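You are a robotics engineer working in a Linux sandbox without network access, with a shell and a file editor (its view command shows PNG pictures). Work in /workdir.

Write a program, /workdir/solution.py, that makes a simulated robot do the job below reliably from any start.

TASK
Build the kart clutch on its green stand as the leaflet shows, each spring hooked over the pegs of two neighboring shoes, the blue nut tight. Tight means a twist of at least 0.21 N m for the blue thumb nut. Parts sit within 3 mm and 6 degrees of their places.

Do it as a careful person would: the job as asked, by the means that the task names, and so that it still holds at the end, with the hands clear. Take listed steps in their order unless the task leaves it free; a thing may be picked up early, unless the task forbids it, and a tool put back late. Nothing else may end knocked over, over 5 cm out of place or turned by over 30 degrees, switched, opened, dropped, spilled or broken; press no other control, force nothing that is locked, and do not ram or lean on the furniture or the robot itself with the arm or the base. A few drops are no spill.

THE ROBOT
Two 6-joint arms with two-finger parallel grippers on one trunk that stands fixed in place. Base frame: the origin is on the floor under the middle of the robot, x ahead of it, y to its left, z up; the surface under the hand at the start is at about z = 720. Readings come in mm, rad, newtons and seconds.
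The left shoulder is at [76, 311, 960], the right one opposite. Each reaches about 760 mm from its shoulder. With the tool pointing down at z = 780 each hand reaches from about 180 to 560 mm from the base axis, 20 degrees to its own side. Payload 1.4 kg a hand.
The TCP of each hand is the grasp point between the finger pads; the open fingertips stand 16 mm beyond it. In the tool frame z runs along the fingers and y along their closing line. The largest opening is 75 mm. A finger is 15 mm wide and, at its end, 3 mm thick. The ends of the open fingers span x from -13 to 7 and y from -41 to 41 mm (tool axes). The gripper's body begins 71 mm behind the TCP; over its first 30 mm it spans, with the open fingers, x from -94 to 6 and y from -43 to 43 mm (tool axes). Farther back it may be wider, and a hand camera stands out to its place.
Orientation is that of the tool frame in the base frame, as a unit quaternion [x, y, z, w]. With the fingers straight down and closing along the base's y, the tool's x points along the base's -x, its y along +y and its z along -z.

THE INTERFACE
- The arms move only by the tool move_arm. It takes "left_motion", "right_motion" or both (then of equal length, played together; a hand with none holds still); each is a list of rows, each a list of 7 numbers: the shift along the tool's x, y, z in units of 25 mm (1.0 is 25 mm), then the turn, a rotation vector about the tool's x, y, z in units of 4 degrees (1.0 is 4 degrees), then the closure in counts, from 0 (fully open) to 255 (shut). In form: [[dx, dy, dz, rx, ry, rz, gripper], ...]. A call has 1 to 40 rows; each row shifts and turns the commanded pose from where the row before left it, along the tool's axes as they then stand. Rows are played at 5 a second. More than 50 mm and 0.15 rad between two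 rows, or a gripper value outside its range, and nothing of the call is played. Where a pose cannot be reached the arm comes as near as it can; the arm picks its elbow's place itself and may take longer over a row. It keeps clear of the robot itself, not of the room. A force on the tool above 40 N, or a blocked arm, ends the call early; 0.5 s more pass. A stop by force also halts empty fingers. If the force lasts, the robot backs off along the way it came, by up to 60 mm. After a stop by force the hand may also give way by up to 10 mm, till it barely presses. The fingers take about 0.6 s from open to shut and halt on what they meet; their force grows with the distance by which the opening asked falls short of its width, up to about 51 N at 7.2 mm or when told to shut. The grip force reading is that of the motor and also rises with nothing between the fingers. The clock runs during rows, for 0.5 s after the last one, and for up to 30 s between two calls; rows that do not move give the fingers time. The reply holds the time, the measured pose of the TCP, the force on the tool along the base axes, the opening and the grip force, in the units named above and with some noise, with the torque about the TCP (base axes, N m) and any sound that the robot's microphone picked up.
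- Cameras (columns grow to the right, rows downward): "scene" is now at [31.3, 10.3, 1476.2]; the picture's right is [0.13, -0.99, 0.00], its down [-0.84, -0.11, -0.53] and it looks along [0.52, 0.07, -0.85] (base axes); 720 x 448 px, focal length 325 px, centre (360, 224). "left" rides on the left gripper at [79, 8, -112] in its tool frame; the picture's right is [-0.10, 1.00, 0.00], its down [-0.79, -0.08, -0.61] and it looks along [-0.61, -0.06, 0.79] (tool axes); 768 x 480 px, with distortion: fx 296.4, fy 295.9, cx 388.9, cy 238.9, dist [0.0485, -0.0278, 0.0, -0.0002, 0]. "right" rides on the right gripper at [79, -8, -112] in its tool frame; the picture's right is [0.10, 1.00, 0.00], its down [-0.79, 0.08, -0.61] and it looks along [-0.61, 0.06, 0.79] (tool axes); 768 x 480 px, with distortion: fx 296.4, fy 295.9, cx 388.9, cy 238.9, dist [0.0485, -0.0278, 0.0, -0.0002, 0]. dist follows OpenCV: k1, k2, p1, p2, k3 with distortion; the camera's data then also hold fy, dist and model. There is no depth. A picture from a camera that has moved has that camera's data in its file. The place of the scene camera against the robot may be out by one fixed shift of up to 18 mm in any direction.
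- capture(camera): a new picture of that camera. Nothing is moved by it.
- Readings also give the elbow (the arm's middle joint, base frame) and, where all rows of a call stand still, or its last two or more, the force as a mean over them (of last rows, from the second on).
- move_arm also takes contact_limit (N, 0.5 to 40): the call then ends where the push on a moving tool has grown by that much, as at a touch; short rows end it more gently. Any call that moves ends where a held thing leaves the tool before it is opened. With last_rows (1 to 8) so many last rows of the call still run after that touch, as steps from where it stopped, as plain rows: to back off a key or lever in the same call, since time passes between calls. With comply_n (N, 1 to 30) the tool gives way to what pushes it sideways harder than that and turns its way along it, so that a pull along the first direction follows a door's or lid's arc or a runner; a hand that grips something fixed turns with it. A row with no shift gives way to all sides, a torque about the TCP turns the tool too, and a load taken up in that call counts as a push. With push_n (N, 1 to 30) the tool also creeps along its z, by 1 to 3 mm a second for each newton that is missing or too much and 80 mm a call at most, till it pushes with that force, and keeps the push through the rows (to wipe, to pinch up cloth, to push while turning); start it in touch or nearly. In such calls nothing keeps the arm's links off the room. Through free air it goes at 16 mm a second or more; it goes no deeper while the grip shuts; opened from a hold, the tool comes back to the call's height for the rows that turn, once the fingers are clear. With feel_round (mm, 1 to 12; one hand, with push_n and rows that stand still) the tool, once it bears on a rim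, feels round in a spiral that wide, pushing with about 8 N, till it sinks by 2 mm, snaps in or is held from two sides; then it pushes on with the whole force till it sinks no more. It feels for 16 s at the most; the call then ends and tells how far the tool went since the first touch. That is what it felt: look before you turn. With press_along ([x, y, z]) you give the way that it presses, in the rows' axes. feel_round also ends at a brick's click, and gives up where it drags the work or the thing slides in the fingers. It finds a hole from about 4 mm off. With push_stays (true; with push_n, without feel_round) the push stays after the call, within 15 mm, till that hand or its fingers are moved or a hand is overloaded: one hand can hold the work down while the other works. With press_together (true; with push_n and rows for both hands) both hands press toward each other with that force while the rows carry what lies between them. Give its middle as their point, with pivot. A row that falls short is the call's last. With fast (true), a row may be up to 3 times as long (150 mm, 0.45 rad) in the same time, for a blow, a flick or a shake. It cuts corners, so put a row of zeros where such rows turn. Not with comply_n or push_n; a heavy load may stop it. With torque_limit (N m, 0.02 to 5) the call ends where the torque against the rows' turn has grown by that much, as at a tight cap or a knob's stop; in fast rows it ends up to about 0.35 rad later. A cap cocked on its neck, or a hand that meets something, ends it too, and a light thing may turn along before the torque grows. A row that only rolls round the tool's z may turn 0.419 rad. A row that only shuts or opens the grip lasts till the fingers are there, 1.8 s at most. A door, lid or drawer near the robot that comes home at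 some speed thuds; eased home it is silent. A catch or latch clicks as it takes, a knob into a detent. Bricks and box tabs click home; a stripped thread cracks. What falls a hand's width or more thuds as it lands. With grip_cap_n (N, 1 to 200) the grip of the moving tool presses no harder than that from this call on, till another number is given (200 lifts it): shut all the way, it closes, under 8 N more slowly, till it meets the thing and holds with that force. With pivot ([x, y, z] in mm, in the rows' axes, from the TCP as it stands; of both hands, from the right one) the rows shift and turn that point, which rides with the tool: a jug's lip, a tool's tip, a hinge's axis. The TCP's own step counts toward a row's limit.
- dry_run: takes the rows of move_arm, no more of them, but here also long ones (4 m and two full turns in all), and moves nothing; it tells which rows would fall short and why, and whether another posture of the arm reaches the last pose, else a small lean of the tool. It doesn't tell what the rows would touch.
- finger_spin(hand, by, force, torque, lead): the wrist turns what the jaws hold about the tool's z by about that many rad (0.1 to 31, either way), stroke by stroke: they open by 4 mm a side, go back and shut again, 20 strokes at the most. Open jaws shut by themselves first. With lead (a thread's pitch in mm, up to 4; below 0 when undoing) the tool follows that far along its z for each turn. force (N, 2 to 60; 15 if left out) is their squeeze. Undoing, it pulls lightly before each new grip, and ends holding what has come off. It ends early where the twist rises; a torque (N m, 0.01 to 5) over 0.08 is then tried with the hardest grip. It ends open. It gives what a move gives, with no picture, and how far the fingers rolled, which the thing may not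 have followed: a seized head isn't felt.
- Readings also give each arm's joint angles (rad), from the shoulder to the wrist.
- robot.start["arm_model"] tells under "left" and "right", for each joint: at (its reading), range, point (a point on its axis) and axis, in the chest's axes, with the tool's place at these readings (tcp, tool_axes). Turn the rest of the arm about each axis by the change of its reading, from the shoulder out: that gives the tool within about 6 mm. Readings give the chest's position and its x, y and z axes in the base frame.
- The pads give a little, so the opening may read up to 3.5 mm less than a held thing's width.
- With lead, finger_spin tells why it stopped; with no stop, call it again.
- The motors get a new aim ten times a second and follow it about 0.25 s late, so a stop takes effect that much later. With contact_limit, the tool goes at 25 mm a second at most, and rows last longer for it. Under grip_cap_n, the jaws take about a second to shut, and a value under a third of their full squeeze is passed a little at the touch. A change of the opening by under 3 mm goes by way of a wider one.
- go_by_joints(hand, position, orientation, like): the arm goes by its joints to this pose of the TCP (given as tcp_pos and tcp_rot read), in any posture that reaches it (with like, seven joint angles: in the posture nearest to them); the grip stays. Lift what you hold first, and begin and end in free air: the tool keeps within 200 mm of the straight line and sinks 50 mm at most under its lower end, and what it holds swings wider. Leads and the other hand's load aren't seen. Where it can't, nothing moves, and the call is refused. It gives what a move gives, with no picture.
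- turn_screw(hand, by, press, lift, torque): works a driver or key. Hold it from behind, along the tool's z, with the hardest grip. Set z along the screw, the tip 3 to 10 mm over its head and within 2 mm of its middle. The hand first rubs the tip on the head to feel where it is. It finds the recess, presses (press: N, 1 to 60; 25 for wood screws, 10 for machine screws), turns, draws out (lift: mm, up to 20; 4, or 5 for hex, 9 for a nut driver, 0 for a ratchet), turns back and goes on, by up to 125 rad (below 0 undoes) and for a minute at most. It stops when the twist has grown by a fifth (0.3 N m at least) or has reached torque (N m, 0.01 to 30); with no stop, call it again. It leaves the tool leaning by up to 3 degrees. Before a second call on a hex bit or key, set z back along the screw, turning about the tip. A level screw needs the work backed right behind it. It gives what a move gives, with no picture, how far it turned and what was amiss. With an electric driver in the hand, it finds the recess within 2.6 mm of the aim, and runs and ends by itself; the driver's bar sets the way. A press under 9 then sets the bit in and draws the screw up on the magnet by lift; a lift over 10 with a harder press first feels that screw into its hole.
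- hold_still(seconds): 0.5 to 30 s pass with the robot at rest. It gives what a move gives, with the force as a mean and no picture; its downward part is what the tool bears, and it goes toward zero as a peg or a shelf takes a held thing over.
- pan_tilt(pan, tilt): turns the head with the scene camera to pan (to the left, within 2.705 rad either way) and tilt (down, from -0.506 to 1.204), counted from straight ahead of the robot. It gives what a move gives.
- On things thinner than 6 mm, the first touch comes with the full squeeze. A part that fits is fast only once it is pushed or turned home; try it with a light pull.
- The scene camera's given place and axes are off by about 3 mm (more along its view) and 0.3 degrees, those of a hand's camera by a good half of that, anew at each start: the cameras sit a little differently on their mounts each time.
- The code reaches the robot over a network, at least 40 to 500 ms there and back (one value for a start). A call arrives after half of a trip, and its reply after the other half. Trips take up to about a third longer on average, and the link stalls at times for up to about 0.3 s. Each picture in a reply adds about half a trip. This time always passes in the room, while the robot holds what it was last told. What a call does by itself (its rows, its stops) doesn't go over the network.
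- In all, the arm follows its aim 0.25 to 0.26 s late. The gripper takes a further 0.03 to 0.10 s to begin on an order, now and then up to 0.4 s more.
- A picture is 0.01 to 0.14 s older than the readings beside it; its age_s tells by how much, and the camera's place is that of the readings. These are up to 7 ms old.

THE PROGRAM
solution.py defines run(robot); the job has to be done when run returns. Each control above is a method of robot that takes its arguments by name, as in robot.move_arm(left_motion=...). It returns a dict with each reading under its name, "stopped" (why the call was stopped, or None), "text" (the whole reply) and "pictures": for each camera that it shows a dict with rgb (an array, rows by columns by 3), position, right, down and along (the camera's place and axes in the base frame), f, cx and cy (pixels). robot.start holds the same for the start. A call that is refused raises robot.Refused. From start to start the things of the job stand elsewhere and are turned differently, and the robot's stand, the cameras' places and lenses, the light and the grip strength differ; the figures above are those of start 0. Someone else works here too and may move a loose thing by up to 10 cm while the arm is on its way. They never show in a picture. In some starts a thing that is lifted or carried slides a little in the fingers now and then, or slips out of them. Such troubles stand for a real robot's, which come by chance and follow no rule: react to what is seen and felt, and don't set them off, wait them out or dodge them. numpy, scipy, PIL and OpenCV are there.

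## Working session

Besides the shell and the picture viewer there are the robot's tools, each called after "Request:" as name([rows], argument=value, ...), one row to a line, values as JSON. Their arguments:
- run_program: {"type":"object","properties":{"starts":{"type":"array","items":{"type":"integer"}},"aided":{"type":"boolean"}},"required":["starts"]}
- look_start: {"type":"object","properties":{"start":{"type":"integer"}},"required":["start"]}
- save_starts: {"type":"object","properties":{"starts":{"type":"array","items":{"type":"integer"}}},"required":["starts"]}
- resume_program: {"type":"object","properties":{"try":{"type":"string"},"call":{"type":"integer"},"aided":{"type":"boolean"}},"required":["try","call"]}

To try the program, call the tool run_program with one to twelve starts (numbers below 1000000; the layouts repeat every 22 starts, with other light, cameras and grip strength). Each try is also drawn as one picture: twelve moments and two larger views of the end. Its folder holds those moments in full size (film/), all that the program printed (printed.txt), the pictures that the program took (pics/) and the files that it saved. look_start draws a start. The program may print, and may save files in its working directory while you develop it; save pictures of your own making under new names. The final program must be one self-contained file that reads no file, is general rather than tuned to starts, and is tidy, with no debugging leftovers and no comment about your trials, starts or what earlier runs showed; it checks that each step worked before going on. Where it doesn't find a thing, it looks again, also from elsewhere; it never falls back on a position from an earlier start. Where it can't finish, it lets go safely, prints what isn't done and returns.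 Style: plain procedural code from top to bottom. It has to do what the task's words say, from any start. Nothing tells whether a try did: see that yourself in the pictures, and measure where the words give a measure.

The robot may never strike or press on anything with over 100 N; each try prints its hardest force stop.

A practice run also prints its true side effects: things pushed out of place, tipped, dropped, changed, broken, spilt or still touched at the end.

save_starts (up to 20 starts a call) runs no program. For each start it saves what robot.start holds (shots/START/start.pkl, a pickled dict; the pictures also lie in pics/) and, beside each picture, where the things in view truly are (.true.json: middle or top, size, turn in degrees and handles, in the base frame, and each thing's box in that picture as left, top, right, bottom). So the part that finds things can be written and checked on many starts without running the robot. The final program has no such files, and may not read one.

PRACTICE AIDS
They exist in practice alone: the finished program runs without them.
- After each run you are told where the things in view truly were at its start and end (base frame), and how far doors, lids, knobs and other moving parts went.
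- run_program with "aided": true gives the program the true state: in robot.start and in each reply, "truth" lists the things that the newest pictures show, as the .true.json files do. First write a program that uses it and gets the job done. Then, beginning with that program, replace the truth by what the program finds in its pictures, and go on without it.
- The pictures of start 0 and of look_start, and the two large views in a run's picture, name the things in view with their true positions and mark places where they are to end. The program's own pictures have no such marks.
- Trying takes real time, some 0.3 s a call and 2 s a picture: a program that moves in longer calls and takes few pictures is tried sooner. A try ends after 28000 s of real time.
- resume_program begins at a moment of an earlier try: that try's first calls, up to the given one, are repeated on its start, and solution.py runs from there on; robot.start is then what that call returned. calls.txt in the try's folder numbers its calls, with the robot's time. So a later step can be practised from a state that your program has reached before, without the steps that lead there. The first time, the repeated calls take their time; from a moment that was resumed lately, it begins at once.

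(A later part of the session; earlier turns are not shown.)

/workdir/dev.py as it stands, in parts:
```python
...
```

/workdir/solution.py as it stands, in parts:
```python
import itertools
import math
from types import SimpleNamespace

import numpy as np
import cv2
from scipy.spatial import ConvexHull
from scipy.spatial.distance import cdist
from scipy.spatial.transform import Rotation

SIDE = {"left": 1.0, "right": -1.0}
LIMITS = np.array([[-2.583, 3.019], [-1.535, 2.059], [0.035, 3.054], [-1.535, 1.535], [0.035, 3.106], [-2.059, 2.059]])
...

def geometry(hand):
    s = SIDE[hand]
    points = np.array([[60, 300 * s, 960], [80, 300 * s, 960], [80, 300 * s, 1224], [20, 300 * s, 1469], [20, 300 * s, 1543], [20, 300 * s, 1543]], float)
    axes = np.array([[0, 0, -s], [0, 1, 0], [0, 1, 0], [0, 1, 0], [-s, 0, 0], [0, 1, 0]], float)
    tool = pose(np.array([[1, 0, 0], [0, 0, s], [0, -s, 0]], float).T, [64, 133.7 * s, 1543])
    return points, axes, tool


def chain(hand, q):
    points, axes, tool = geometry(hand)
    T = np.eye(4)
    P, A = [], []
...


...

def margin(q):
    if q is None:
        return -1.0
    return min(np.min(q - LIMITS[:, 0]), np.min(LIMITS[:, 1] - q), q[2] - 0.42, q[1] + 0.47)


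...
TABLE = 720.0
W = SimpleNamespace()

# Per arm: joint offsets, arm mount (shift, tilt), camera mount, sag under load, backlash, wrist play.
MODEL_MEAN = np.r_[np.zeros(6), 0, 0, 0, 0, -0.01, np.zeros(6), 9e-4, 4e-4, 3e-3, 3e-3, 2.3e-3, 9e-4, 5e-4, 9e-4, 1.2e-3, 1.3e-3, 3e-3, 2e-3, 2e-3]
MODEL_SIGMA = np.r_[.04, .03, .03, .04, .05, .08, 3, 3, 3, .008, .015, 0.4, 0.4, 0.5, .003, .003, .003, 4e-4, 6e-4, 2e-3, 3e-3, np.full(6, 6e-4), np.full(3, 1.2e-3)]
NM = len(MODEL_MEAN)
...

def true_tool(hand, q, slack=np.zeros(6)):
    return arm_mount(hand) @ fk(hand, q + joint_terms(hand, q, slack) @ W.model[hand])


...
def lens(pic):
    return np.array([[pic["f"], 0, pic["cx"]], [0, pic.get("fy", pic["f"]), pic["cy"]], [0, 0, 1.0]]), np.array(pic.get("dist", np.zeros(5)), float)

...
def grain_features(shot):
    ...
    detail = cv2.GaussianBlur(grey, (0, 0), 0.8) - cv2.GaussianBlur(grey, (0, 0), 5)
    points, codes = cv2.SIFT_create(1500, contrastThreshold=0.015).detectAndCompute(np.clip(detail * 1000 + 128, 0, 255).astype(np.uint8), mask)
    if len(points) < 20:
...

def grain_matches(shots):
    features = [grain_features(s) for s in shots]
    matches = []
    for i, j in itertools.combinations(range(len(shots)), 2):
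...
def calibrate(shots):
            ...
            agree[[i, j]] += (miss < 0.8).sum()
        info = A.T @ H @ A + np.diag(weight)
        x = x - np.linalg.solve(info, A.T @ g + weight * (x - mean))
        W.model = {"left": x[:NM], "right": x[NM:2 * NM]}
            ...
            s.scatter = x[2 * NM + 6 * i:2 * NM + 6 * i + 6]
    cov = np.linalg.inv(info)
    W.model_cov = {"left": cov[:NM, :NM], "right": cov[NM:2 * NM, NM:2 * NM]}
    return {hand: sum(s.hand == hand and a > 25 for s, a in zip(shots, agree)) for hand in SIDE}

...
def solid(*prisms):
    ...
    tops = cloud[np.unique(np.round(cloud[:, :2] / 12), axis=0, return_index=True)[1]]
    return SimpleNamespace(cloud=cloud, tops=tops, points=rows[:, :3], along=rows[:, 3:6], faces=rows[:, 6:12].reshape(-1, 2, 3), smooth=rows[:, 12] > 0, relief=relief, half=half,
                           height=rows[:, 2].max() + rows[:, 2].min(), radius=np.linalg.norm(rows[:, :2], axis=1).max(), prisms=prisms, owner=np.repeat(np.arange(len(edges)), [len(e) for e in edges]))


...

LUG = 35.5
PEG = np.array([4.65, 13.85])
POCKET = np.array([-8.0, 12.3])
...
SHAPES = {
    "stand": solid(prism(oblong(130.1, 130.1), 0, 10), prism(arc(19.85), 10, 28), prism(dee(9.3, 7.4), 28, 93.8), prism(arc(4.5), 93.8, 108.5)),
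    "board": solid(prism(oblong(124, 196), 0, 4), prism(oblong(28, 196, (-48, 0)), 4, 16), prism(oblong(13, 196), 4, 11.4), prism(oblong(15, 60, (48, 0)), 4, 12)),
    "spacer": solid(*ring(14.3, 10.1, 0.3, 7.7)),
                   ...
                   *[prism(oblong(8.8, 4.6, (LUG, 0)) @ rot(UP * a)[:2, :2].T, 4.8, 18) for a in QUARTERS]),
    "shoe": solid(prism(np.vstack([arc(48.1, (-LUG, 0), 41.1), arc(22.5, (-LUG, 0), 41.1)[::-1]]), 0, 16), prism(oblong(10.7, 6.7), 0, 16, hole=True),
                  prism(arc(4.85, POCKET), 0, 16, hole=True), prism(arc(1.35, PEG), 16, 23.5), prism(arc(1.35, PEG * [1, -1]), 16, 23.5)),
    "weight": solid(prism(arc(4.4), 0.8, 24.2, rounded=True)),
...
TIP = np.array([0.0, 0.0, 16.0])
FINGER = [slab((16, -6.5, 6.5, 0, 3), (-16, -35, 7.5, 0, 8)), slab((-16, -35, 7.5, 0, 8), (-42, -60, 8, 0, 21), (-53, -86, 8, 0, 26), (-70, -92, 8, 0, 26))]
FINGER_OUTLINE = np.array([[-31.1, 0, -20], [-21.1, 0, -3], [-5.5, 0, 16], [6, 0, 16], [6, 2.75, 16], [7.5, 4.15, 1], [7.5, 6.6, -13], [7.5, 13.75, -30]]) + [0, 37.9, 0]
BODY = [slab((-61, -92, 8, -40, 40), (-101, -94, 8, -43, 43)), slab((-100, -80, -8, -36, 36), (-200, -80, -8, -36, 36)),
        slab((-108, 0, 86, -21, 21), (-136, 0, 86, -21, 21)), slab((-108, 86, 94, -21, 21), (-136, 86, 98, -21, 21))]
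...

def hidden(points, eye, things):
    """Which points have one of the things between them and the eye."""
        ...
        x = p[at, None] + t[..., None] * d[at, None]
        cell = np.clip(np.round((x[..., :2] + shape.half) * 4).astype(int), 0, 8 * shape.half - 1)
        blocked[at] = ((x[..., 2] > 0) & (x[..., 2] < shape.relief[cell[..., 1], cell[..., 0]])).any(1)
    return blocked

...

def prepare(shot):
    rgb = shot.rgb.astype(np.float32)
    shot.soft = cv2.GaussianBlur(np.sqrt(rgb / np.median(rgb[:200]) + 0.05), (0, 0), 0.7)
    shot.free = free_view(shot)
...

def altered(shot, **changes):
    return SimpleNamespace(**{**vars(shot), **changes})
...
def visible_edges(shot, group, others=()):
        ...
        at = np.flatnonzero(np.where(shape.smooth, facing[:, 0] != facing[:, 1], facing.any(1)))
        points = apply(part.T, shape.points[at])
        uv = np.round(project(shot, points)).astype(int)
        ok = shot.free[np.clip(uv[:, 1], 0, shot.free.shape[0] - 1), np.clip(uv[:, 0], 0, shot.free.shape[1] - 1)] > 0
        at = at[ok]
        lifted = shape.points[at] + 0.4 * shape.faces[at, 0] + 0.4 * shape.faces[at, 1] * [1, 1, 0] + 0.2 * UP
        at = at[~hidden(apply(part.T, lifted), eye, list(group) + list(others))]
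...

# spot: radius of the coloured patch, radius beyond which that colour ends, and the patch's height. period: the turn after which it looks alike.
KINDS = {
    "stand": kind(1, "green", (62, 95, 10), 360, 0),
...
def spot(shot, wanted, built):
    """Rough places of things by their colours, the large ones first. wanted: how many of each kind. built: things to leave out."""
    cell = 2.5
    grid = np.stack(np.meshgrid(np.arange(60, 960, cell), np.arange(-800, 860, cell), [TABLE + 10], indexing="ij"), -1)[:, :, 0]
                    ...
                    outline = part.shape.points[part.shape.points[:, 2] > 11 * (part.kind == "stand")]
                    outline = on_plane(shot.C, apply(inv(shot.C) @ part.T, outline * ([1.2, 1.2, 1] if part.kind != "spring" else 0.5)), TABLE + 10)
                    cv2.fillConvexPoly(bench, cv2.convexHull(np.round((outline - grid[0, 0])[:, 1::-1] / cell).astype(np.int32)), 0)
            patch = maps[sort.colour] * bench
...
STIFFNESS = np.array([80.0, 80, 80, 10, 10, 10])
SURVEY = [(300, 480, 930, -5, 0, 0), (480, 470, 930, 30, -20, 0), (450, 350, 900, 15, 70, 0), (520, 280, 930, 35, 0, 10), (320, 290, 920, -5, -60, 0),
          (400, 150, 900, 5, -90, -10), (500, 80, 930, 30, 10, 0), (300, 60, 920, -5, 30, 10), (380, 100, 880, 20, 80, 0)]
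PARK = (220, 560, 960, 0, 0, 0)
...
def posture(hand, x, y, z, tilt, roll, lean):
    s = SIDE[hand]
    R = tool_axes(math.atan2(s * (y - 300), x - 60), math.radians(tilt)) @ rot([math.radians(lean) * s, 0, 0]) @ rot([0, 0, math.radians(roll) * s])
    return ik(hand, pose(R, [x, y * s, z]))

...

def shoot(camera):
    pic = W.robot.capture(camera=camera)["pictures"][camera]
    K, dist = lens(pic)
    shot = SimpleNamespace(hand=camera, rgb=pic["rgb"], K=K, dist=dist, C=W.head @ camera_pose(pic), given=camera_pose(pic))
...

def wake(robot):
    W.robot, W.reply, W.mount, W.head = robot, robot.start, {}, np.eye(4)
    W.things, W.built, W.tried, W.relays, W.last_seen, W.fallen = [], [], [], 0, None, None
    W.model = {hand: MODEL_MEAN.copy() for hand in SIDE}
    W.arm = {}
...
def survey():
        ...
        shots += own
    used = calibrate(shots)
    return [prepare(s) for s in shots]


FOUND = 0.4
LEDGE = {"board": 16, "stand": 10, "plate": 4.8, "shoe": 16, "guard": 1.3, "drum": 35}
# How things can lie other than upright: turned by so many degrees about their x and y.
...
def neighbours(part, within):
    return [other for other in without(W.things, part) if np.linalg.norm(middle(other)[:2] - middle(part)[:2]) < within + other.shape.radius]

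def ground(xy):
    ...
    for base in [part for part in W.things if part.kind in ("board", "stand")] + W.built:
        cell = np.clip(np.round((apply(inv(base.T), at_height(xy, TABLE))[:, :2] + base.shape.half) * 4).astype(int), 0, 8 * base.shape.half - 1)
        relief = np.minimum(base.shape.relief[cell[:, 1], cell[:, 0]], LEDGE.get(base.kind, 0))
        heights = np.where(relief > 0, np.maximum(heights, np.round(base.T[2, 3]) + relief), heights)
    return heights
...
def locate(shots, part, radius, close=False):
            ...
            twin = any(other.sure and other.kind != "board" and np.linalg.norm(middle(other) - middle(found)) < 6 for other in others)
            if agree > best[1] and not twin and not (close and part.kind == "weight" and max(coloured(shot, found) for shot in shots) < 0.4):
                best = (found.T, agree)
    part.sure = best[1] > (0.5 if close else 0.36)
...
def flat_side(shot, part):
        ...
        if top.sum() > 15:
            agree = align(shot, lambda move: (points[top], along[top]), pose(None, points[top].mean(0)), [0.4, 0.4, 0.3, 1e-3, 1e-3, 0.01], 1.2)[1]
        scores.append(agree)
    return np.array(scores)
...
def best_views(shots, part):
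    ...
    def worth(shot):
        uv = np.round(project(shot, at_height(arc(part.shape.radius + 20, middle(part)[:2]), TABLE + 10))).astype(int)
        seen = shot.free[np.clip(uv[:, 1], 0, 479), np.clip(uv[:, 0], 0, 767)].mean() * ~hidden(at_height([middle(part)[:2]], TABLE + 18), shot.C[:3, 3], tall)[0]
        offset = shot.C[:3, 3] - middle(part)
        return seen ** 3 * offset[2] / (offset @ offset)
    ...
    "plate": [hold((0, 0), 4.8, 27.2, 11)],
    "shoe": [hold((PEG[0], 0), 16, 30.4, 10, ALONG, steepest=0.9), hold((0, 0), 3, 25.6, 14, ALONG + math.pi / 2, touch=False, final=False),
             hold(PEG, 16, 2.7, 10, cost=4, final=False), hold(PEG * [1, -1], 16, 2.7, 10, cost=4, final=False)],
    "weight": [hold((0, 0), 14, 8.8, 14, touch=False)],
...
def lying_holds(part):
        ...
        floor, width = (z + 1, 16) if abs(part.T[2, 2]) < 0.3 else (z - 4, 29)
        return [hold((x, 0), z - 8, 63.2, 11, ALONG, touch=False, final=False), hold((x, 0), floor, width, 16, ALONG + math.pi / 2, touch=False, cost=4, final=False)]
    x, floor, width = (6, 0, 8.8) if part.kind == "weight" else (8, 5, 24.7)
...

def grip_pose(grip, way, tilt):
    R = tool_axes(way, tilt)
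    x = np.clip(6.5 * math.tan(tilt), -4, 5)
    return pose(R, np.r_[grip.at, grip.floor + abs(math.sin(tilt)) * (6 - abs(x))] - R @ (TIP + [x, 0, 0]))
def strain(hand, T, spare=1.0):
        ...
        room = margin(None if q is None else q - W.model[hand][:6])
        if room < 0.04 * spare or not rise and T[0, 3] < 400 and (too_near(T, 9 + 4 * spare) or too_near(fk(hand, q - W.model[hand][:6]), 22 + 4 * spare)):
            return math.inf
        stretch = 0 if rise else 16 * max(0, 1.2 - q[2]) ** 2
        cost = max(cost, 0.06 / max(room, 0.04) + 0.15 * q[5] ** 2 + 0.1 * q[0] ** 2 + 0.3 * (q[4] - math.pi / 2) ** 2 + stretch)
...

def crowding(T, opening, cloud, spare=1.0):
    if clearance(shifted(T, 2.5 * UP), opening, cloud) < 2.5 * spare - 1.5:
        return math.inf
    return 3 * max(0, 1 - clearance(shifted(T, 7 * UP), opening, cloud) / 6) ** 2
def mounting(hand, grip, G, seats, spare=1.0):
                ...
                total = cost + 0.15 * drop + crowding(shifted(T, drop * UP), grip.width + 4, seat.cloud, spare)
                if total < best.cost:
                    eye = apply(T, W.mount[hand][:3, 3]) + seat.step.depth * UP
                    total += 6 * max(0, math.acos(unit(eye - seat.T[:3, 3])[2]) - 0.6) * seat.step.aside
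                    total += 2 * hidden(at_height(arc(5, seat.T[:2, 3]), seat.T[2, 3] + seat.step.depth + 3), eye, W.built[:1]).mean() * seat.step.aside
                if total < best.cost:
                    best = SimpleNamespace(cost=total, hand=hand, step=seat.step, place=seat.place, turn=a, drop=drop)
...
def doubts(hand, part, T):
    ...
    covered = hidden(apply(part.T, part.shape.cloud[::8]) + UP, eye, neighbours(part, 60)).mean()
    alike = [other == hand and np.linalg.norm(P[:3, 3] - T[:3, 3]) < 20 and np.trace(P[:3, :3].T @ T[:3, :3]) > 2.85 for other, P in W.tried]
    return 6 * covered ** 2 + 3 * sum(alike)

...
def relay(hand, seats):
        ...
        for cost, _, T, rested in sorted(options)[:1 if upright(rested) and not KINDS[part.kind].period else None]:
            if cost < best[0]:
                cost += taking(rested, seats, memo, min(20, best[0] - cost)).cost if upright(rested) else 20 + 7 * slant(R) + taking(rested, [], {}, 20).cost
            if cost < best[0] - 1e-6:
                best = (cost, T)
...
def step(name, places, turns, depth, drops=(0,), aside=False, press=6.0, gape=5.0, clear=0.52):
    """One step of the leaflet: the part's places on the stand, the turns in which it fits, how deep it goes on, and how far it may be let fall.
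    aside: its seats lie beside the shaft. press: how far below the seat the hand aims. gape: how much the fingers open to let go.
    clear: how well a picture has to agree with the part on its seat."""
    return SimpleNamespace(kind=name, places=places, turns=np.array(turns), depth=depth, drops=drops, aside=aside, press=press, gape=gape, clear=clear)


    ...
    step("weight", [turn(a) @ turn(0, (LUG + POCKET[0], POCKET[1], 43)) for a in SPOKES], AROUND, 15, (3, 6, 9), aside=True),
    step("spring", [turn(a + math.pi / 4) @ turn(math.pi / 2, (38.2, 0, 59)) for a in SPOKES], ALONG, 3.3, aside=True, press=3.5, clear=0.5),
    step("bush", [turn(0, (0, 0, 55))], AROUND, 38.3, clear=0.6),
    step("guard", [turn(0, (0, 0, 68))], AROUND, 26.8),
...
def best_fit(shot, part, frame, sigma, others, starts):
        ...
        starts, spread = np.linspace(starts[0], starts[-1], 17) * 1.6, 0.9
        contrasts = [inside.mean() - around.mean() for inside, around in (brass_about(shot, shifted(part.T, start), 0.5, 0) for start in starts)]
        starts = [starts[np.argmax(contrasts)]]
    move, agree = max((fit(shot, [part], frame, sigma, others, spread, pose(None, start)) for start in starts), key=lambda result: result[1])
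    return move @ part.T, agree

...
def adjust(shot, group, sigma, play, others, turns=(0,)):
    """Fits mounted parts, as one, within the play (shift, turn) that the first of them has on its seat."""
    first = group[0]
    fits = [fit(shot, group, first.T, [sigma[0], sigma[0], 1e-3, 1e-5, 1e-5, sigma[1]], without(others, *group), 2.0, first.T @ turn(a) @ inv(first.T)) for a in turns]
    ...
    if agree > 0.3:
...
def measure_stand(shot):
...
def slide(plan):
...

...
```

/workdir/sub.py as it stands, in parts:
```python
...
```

```bash
cd /workdir && cat > ed10.py <<'E'
from sub import sub
def head(f,title):
    s=open(f'src/{f}.py').read(); open(f'src/{f}.py','w').write('# ---- %s ----\n\n'%title+s)
sub('kin',
('import itertools\n','''"""Builds the kart clutch on its stand.

The arms are first calibrated against the grain of the bench. The things are found by their colours and measured by fitting their edges
to the hands' pictures. Then the parts are taken one by one in the leaflet's order, set on, and looked at before the next one is taken.
Lengths are in mm, angles in rad, and a pose is a 4 x 4 matrix in the base frame.
"""
import itertools
'''),
('import numpy as np\nimport cv2\n','import cv2\nimport numpy as np\n'),
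('SIDE = {"left"','# ---- Poses and kinematics ----\n\nSIDE = {"left"'),
('''def geometry(hand):
    s = SIDE[hand]
    points = np.array([[60, 300 * s, 960], [80, 300 * s, 960], [80, 300 * s, 1224], [20, 300 * s, 1469], [20, 300 * s, 1543], [20, 300 * s, 1543]], float)
''','''def geometry(hand):
    """A point on each joint's axis, these axes, and the tool's pose, with all joints at zero."""
    s = SIDE[hand]
    points = np.array([[x, 300 * s, z] for x, z in ((60, 960), (80, 960), (80, 1224), (20, 1469), (20, 1543), (20, 1543))], float)
'''),
('''def chain(hand, q):
''','''def chain(hand, q):
    """The tool's pose, and each joint's place and axis, at these joint angles."""
'''),
('''def margin(q):
''','''def margin(q):
    """How far a posture is from the joints' limits and from a stretched arm."""
'''))
sub('cal',
('W = SimpleNamespace()\n','# All that is known of the robot and the things; see wake().\nW = SimpleNamespace()\n'),
('np.zeros(6), 9e-4, 4e-4, 3e-3, 3e-3, 2.3e-3,','np.zeros(6), 9e-4, 4e-4, 3e-3, 3e-3,\n                   2.3e-3,'),
('np.r_[.04, .03, .03, .04, .05, .08, 3, 3, 3, .008, .015, 0.4, 0.4, 0.5, .003, .003, .003, 4e-4, 6e-4, 2e-3, 3e-3, np.full',
 'np.r_[0.04, 0.03, 0.03, 0.04, 0.05, 0.08, 3, 3, 3, 0.008, 0.015, 0.4, 0.4, 0.5, 3e-3, 3e-3, 3e-3, 4e-4, 6e-4, 2e-3, 3e-3,\n                    np.full'),
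('''    return np.array([[pic["f"], 0, pic["cx"]], [0, pic.get("fy", pic["f"]), pic["cy"]], [0, 0, 1.0]]), np.array(''','''    K = np.array([[pic["f"], 0, pic["cx"]], [0, pic.get("fy", pic["f"]), pic["cy"]], [0, 0, 1.0]])
    return K, np.array('''),
('''    points, codes = cv2.SIFT_create(1500, contrastThreshold=0.015).detectAndCompute(np.clip(detail * 1000 + 128, 0, 255).astype(np.uint8), mask)''',
'''    detail = np.clip(detail * 1000 + 128, 0, 255).astype(np.uint8)
    points, codes = cv2.SIFT_create(1500, contrastThreshold=0.015).detectAndCompute(detail, mask)'''),
('''def true_tool(hand, q, slack=np.zeros(6)):
''','''def true_tool(hand, q, slack=np.zeros(6)):
    """Where the tool truly is at these motor angles, by the calibrated model."""
'''),
('''def grain_matches(shots):
''','''def grain_matches(shots):
    """For each pair of pictures that share some of the bench: their numbers, and the rays to the same points in both."""
'''),
('''    cov = np.linalg.inv(info)
    W.model_cov = {"left": cov[:NM, :NM], "right": cov[NM:2 * NM, NM:2 * NM]}
    return {hand: sum(s.hand == hand and a > 25 for s, a in zip(shots, agree)) for hand in SIDE}''','''    return int((agree > 25).sum())'''),
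('''        info = A.T @ H @ A + np.diag(weight)
        x = x - np.linalg.solve(info, A.T''','''        x = x - np.linalg.solve(A.T @ H @ A + np.diag(weight), A.T'''))
head('cal','Cameras and the calibration of the arms')
sub('shape',
('''    return SimpleNamespace(cloud=cloud, tops=tops, points=rows[:, :3], along=rows[:, 3:6], faces=rows[:, 6:12].reshape(-1, 2, 3), smooth=rows[:, 12] > 0, relief=relief, half=half,
                           height=rows[:, 2].max() + rows[:, 2].min(), radius=np.linalg.norm(rows[:, :2], axis=1).max(), prisms=prisms, owner=np.repeat(np.arange(len(edges)), [len(e) for e in edges]))
''','''    return SimpleNamespace(prisms=prisms, points=rows[:, :3], along=rows[:, 3:6], faces=rows[:, 6:12].reshape(-1, 2, 3),
                           smooth=rows[:, 12] > 0, owner=np.repeat(np.arange(len(edges)), [len(e) for e in edges]),
                           relief=relief, half=half, cloud=cloud, tops=tops,
                           height=rows[:, 2].max() + rows[:, 2].min(), radius=np.linalg.norm(rows[:, :2], axis=1).max())
'''),
('prism(arc(19.85), 10, 28), prism(dee','prism(arc(19.85), 10, 28),\n                   prism(dee'),
('4, 16), prism(oblong(13','4, 16),\n                   prism(oblong(13'),
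('0, 16), prism(oblong(10.7, 6.7), 0, 16, hole=True),\n                  prism(arc(4.85, POCKET), 0, 16, hole=True), prism','0, 16),\n                  prism(oblong(10.7, 6.7), 0, 16, hole=True), prism(arc(4.85, POCKET), 0, 16, hole=True),\n                  prism'),
('LUG = 35.5\n','# The radius of the plate\'s lugs, the places of a peg and of the pocket on a shoe, and that of an eye on a spring.\nLUG = 35.5\n'))
head('shape','The shapes of the things')
sub('hand',
('7.5, 0, 8)), slab((-16','7.5, 0, 8)),\n          slab((-16'),
('[6, 0, 16], [6, 2.75, 16], ','[6, 0, 16],\n                           [6, 2.75, 16], '))
head('hand','The shape of the gripper')
head('see','Fitting shapes to pictures')
sub('see',('''def prepare(shot):
''','''def prepare(shot):
    """Adds to a picture a smoothed copy for finding edges, and its mask of free view."""
'''))
sub('find',
("and the patch's height. period: the","and the patch's height.\n# period: the"),
('''                    outline = on_plane(shot.C, apply(inv(shot.C) @ part.T, outline * ([1.2, 1.2, 1] if part.kind != "spring" else 0.5)), TABLE + 10)
''','''                    outline = outline * (0.5 if part.kind == "spring" else [1.2, 1.2, 1])
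                    outline = on_plane(shot.C, apply(inv(shot.C) @ part.T, outline), TABLE + 10)
'''),
('''built: things to leave out."""''','''built: things to leave out.
    Also returns places well within the bench."""'''))
head('find','Spotting things by their colours')
sub('mot',
('''SURVEY = [(300, 480, 930, -5, 0, 0), (480, 470, 930, 30, -20, 0), (450, 350, 900, 15, 70, 0), (520, 280, 930, 35, 0, 10), (320, 290, 920, -5, -60, 0),
          (400, 150, 900, 5, -90, -10), (500, 80, 930, 30, 10, 0), (300''','''# Postures of the left arm, mirrored for the right one: the tool's place, then its tilt, roll and lean in degrees.
SURVEY = [(300, 480, 930, -5, 0, 0), (480, 470, 930, 30, -20, 0), (450, 350, 900, 15, 70, 0), (520, 280, 930, 35, 0, 10),
          (320, 290, 920, -5, -60, 0), (400, 150, 900, 5, -90, -10), (500, 80, 930, 30, 10, 0),
          (300'''),
('''    R = tool_axes(math.atan2(s * (y - 300), x - 60), math.radians(tilt)) @ rot([math.radians(lean) * s, 0, 0]) @ rot([0, 0, math.radians(roll) * s])
''','''    tilt, roll, lean = np.radians([tilt, roll * s, lean * s])
    R = tool_axes(math.atan2(s * (y - 300), x - 60), tilt) @ rot([lean, 0, 0]) @ rot([0, 0, roll])
'''),
('''    used = calibrate(shots)
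    say("calibrated", used)  #D
''','''    if calibrate(shots) < 0.6 * len(shots):
        raise Setback("the pictures of the bench do not agree")
'''),
('''def wake(robot):
''','''def wake(robot):
    """Sets up what is known. things: all that is not in a hand. built: the stand and what is on it. tried: grasps that have failed.
    relays: how often the part in hand has been set down. last_seen: where a thing went missing. fallen: a part that has just slipped."""
'''),
('''def shoot(camera):
''','''def shoot(camera):
    """Takes a picture. C is the camera's pose by the calibration, given the one that the robot tells."""
'''))
head('mot','Moving the soft arms')
sub('know',
('FOUND = 0.4\nLEDGE','# How well a picture has to agree with a thing for it to count as there.\nFOUND = 0.4\n# How high a thing is where another can lie on it.\nLEDGE'),
('''    return [other for other in without(W.things, part) if np.linalg.norm(middle(other)[:2] - middle(part)[:2]) < within + other.shape.radius]''',
'''    centre = middle(part)[:2]
    return [other for other in without(W.things, part) if np.linalg.norm(middle(other)[:2] - centre) < within + other.shape.radius]'''),
('''        cell = np.clip(np.round((apply(inv(base.T), at_height(xy, TABLE))[:, :2] + base.shape.half) * 4).astype(int), 0, 8 * base.shape.half - 1)
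        relief = np.minimum(base.shape.relief[cell[:, 1], cell[:, 0]], LEDGE.get(base.kind, 0))
''','''        relief = np.minimum(relief_at(base.shape, apply(inv(base.T), at_height(xy, TABLE))), LEDGE.get(base.kind, 0))
'''),
('''            if agree > best[1] and not twin and not (close and part.kind == "weight" and max(coloured(shot, found) for shot in shots) < 0.4):
''','''            pale = close and part.kind == "weight" and max(coloured(shot, found) for shot in shots) < 0.4
            if agree > best[1] and not (twin or pale):
'''),
('''            agree = align(shot, lambda move: (points[top], along[top]), pose(None, points[top].mean(0)), [0.4, 0.4, 0.3, 1e-3, 1e-3, 0.01], 1.2)[1]
''','''            frame = pose(None, points[top].mean(0))
            agree = align(shot, lambda move: (points[top], along[top]), frame, [0.4, 0.4, 0.3, 1e-3, 1e-3, 0.01], 1.2)[1]
'''),
('''        uv = np.round(project(shot, at_height(arc(part.shape.radius + 20, middle(part)[:2]), TABLE + 10))).astype(int)
        seen = shot.free[np.clip(uv[:, 1], 0, 479), np.clip(uv[:, 0], 0, 767)].mean() * ~hidden(at_height([middle(part)[:2]], TABLE + 18), shot.C[:3, 3], tall)[0]
''','''        seen = in_view(shot, at_height(arc(part.shape.radius + 20, middle(part)[:2]), TABLE + 10)).mean()
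        seen *= not hidden(at_height([middle(part)[:2]], TABLE + 18), shot.C[:3, 3], tall)[0]
'''))
head('know','Where the things are')
sub('see',
('''def hidden(points, eye, things):''','''def relief_at(shape, points):
    """A shape's height at points given in its own frame."""
    cell = np.clip(np.round((points[..., :2] + shape.half) * 4).astype(int), 0, 8 * shape.half - 1)
    return shape.relief[cell[..., 1], cell[..., 0]]


def hidden(points, eye, things):'''),
('''        cell = np.clip(np.round((x[..., :2] + shape.half) * 4).astype(int), 0, 8 * shape.half - 1)
        blocked[at] = ((x[..., 2] > 0) & (x[..., 2] < shape.relief[cell[..., 1], cell[..., 0]])).any(1)
''','''        blocked[at] = ((x[..., 2] > 0) & (x[..., 2] < relief_at(shape, x))).any(1)
'''),
('''def altered(shot, **changes):''','''def in_view(shot, points):
    uv = np.clip(np.round(project(shot, points)).astype(int), 0, np.array(shot.free.shape[::-1]) - 1)
    return shot.free[uv[:, 1], uv[:, 0]] > 0


def altered(shot, **changes):'''),
('''        points = apply(part.T, shape.points[at])
        uv = np.round(project(shot, points)).astype(int)
        ok = shot.free[np.clip(uv[:, 1], 0, shot.free.shape[0] - 1), np.clip(uv[:, 0], 0, shot.free.shape[1] - 1)] > 0
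        at = at[ok]
''','''        at = at[in_view(shot, apply(part.T, shape.points[at]))]
'''))
sub('plan',
('touch=False, final=False), hold((x, 0), floor, width, 16,','touch=False, final=False),\n                hold((x, 0), floor, width, 16,'),
('''        if room < 0.04 * spare or not rise and T[0, 3] < 400 and (too_near(T, 9 + 4 * spare) or too_near(fk(hand, q - W.model[hand][:6]), 22 + 4 * spare)):
            return math.inf
''','''        if room < 0.04 * spare:
            return math.inf
        if not rise and T[0, 3] < 400 and (too_near(T, 9 + 4 * spare) or too_near(fk(hand, q - W.model[hand][:6]), 22 + 4 * spare)):
            return math.inf
'''),
('''                if total < best.cost:
                    eye = apply(T, W.mount[hand][:3, 3]) + seat.step.depth * UP
                    total += 6 * max(0, math.acos(unit(eye - seat.T[:3, 3])[2]) - 0.6) * seat.step.aside
                    total += 2 * hidden(at_height(arc(5, seat.T[:2, 3]), seat.T[2, 3] + seat.step.depth + 3), eye, W.built[:1]).mean() * seat.step.aside
''','''                if total < best.cost and seat.step.aside:
                    eye = apply(T, W.mount[hand][:3, 3]) + seat.step.depth * UP
                    total += 6 * max(0, math.acos(unit(eye - seat.T[:3, 3])[2]) - 0.6)
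                    total += 2 * hidden(at_height(arc(5, seat.T[:2, 3]), seat.T[2, 3] + seat.step.depth + 3), eye, W.built[:1]).mean()
'''),
('''    alike = [other == hand and np.linalg.norm(P[:3, 3] - T[:3, 3]) < 20 and np.trace(P[:3, :3].T @ T[:3, :3]) > 2.85 for other, P in W.tried]
''','''    alike = [np.linalg.norm(P[:3, 3] - T[:3, 3]) < 20 and np.trace(P[:3, :3].T @ T[:3, :3]) > 2.85 for side, P in W.tried if side == hand]
'''),
('''            if cost < best[0]:
                cost += taking(rested, seats, memo, min(20, best[0] - cost)).cost if upright(rested) else 20 + 7 * slant(R) + taking(rested, [], {}, 20).cost
''','''            if cost < best[0] and upright(rested):
                cost += taking(rested, seats, memo, min(20, best[0] - cost)).cost
            elif cost < best[0]:
                cost += 20 + 7 * slant(R) + taking(rested, [], {}, 20).cost
'''),
('''how deep it goes on, and how far it may be let fall.
    aside: its seats lie beside the shaft. press: how far below the seat the hand aims. gape: how much the fingers open to let go.
    clear: how well a picture has to agree with the part on its seat."""
    return SimpleNamespace(kind=name, places=places, turns=np.array(turns), depth=depth, drops=drops, aside=aside, press=press, gape=gape, clear=clear)
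''','''and how deep it goes on.
    drops: how far it may be let fall. aside: its seats lie beside the shaft. press: how far below the seat the hand aims.
    gape: how much the fingers open to let go. clear: how well a picture has to agree with the part on its seat."""
    return SimpleNamespace(kind=name, places=places, turns=np.array(turns), depth=depth, drops=drops,
                           aside=aside, press=press, gape=gape, clear=clear)
'''),
('ALONG, 3.3, aside=True','ALONG, 3.3,\n         aside=True'),
('''def grip_pose(grip, way, tilt):
''','''def grip_pose(grip, way, tilt):
    """The tool's pose on a part, in the frame of its holds."""
'''),
('''def crowding(T, opening, cloud, spare=1.0):
''','''def crowding(T, opening, cloud, spare=1.0):
    """What speaks against a tool pose for lack of room around it."""
'''))
head('plan','Choosing holds and seats')
sub('act',
('''        contrasts = [inside.mean() - around.mean() for inside, around in (brass_about(shot, shifted(part.T, start), 0.5, 0) for start in starts)]
        starts = [starts[np.argmax(contrasts)]]
    move, agree = max((fit(shot, [part], frame, sigma, others, spread, pose(None, start)) for start in starts), key=lambda result: result[1])
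''','''        tints = [brass_about(shot, shifted(part.T, start), 0.5, 0) for start in starts]
        starts = [starts[np.argmax([inside.mean() - around.mean() for inside, around in tints])]]
    fits = [fit(shot, [part], frame, sigma, others, spread, pose(None, start)) for start in starts]
    move, agree = max(fits, key=lambda result: result[1])
'''))
head('act','Taking and carrying')
sub('fix',
('''    first = group[0]
    fits = [fit(shot, group, first.T, [sigma[0], sigma[0], 1e-3, 1e-5, 1e-5, sigma[1]], without(others, *group), 2.0, first.T @ turn(a) @ inv(first.T)) for a in turns]
''','''    first, sigma = group[0], [sigma[0], sigma[0], 1e-3, 1e-5, 1e-5, sigma[1]]
    fits = [fit(shot, group, first.T, sigma, without(others, *group), 2.0, first.T @ turn(a) @ inv(first.T)) for a in turns]
'''),
('''            adjust(shot, [shoe] + [part for part in mounted("weight") if part.place == shoe.place], (0.6, 0.03), (0.9, 0.09), others + W.built)
''','''            weights = [part for part in mounted("weight") if part.place == shoe.place]
            adjust(shot, [shoe] + weights, (0.6, 0.03), (0.9, 0.09), others + W.built)
'''),
('''        drive(plan.hand, [angles(plan.hand, goal(plan, here - 8, 4 * np.array([math.cos(a), math.sin(a)]))) for a in np.arange(14) * 0.9], free=False)
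''','''        circle = [goal(plan, here - 8, (4 * math.cos(a), 4 * math.sin(a))) for a in np.arange(14) * 0.9]
        drive(plan.hand, [angles(plan.hand, T) for T in circle], free=False)
'''),
('''        if agree > this.clear and off < 2.4 and T[2, 2] > math.cos(0.07 + 1 / part.shape.radius) and (part.kind != "weight" or stands_in_pocket(shot, T)):
''','''        level = T[2, 2] > math.cos(0.07 + 1 / part.shape.radius)
        if agree > this.clear and off < 2.4 and level and (part.kind != "weight" or stands_in_pocket(shot, T)):
'''))
head('fix','Mounting')
head('nut','The nut')
sub('job',('''    except (Setback, robot.Refused) as trouble:
        print("Stopped''','''    except Exception as trouble:
        say(traceback.format_exc())  #D
        print("Stopped'''),
('''        except (Setback, W.robot.Refused) as trouble:''','''        except Exception as trouble:'''))
head('job','The job')
E
python3 ed10.py && ./mk.sh final && awk 'length>140{print NR": "$0}' solution.py; python3 names.py | head -2; ./mk.sh; python3 names.py | head -1; cat t74.py | head -20
```

```text
unused {'run', 'ConvexHull'}
shadows [('adjust', 'a'), ('adjust', 'move'), ('adjust', 'play'), ('advance', 'this'), ('align', 'move'), ('align', 'offset'), ('align', 'step'), ('align', 'x'), ('arc', 'a'), ('best_fit', 'move'), ('best_views', 'k'), ('calibrate', 'a'), ('calibrate', 'r'), ('calibrate', 'step'), ('calibrate', 'x'), ('chain', 'a'), ('chain', 'tool'), ('clearance', 'k'), ('cog', 'a'), ('eased', 'step'), ('edge_offsets', 'a'), ('edge_offsets', 'line'), ('edge_offsets', 'offset'), ('edge_offsets', 'run'), ('edges', 'move'), ('engage', 'k'), ('flat_side', 'a'), ('free_view', 'piece'), ('genexpr', 'k'), ('geometry', 'tool'), ('geometry', 'x'), ('grain_features', 'k'), ('grain_features', 'x'),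 ('grain_matches', 'a'), ('grip_part', 'x'), ('grip_pose', 'x'), ('gripper_corners', 'piece'), ('hidden', 'x'), ('hold', 'floor'), ('ik', 'r'), ('ik', 'x'), ('inspect', 'slant'), ('joint_path', 'a'), ('joint_path', 'k'), ('joint_path', 'step'), ('kind', 'spot'), ('laid', 'kind'), ('lambda', 'move'), ('leaning', 'kind'), ('likeliest', 'slant'), ('line', 'step'), ('locate', 'floor'), ('lying_holds', 'floor'), ('lying_holds', 'x'), ('measure_held', 'x'), ('measure_mount', 'a'), ('measure_mount', 'move'), ('measure_stand', 'move'), ('mount', 'this'), ('mounting', 'a'), ('move', 'step'), ('open_seats', 'k'), ('open_seats', 'this'), ('orient', 'k'), ('pixels', 'x'), ('play', 'k'), ('play', 'step'), ('posture', 'roll'), ('posture', 'x'), ('prism_edges', 'k'), ('prism_edges', 'step'), ('put_downs', 'kind'), ('put_downs', 'x'), ('ramp', 'x'), ('reach_down', 'x'), ('read_joints', 'r'), ('refit', 'move'), ('rests', 'kind'), ('rests', 'x'), ('roll', 'a'), ('roll', 'x'), ('run', 'this'), ('search', 'a'), ('search', 'k'), ('search', 'r'), ('seat_pose', 'a'), ('seat_pose', 'k'), ('seat_pose', 'this'), ('seated', 'this'), ('slab', 'x'), ('slide', 'a'), ('stances', 'a'), ('stances', 'floor'), ('stances', 'step'), ('stroke', 'a'), ('strokes', 'a'), ('suited', 'kind'), ('table_points', 'slide'), ('taking', 'k'), ('thing', 'kind'), ('tighten', 'begin'), ('tool_axes', 'roll'), ('travel', 'a'), ('visible_edges', 'facing'), ('worth', 'offset'), ('wrap', 'a')]
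undefined restore RESUME
from dev import *; load('kin','cal','shape','hand','see','find','mot','know','plan','act','fix','nut','job','dbg')
import json
say=lambda *a:None
n,reply,state=pickle.loads(pickle.load(open('runs/018_start25/dev.pkl','rb'))[0][0]);unflatten(state);W.reply=reply
W.model={h:MODEL_MEAN.copy() for h in SIDE}
for k in range(20):
    seen={}
    for f in glob.glob(f'shots/{k}/pics/*.true.json'):
        for x in json.load(open(f))['things']: seen[(x['name'],tuple(x['centre']))]=x
    W.things=[];W.built=[];W.tried=[]
    for x in seen.values():
        kd=[n for n in KINDS if n in x['name']]
        if not kd: continue
        kd='board' if 'board' in kd else kd[0];c=np.array(x['centre']);a=math.radians(x['yaw'])
        if kd=='weight' and x['tilt']>45: T=turn(a,c)@pose(rot([0,math.pi/2,0]),[-12.5,0,0])
        else: T=turn(a,[c[0],c[1],x['foot_top_z'][0]])
        W.things.append(thing(kd,T))
    out=[]
    for p in W.things:
        if p.kind in('stand','board'): 
```

```bash
cd /workdir && timeout 200 python3 t95.py | cut -c1-120 | tail -3; timeout 300 python3 t94.py | head -4; ./mk.sh
```

```text
113 [202.  13. 730.] 160 ['r w63 t57>-13 slant 90', 'r w63 t51>-39 slant 0']
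116 [ 497. -120.  730.] 161 ['r w29 t0>-0 slant 161', 'r w63 t-24>47 slant 90', 'l w63 t51>-39 slant 0']
119 [626. 198. 730.] 161 ['l w29 t36>36 slant 161', 'l w63 t-24>47 slant 90', 'r w63 t51>-39 slant 0']
shoe 76 [0.36 0.41 0.42 0.46 0.49 0.62]
drum 22 [0.72 0.78 0.85 0.88 0.89 0.91]
spring 8 [0.81 0.82 0.83 0.85 0.86 0.9 ]
washer 3 [0.8  0.81 0.81 0.83 0.85 0.87]
```

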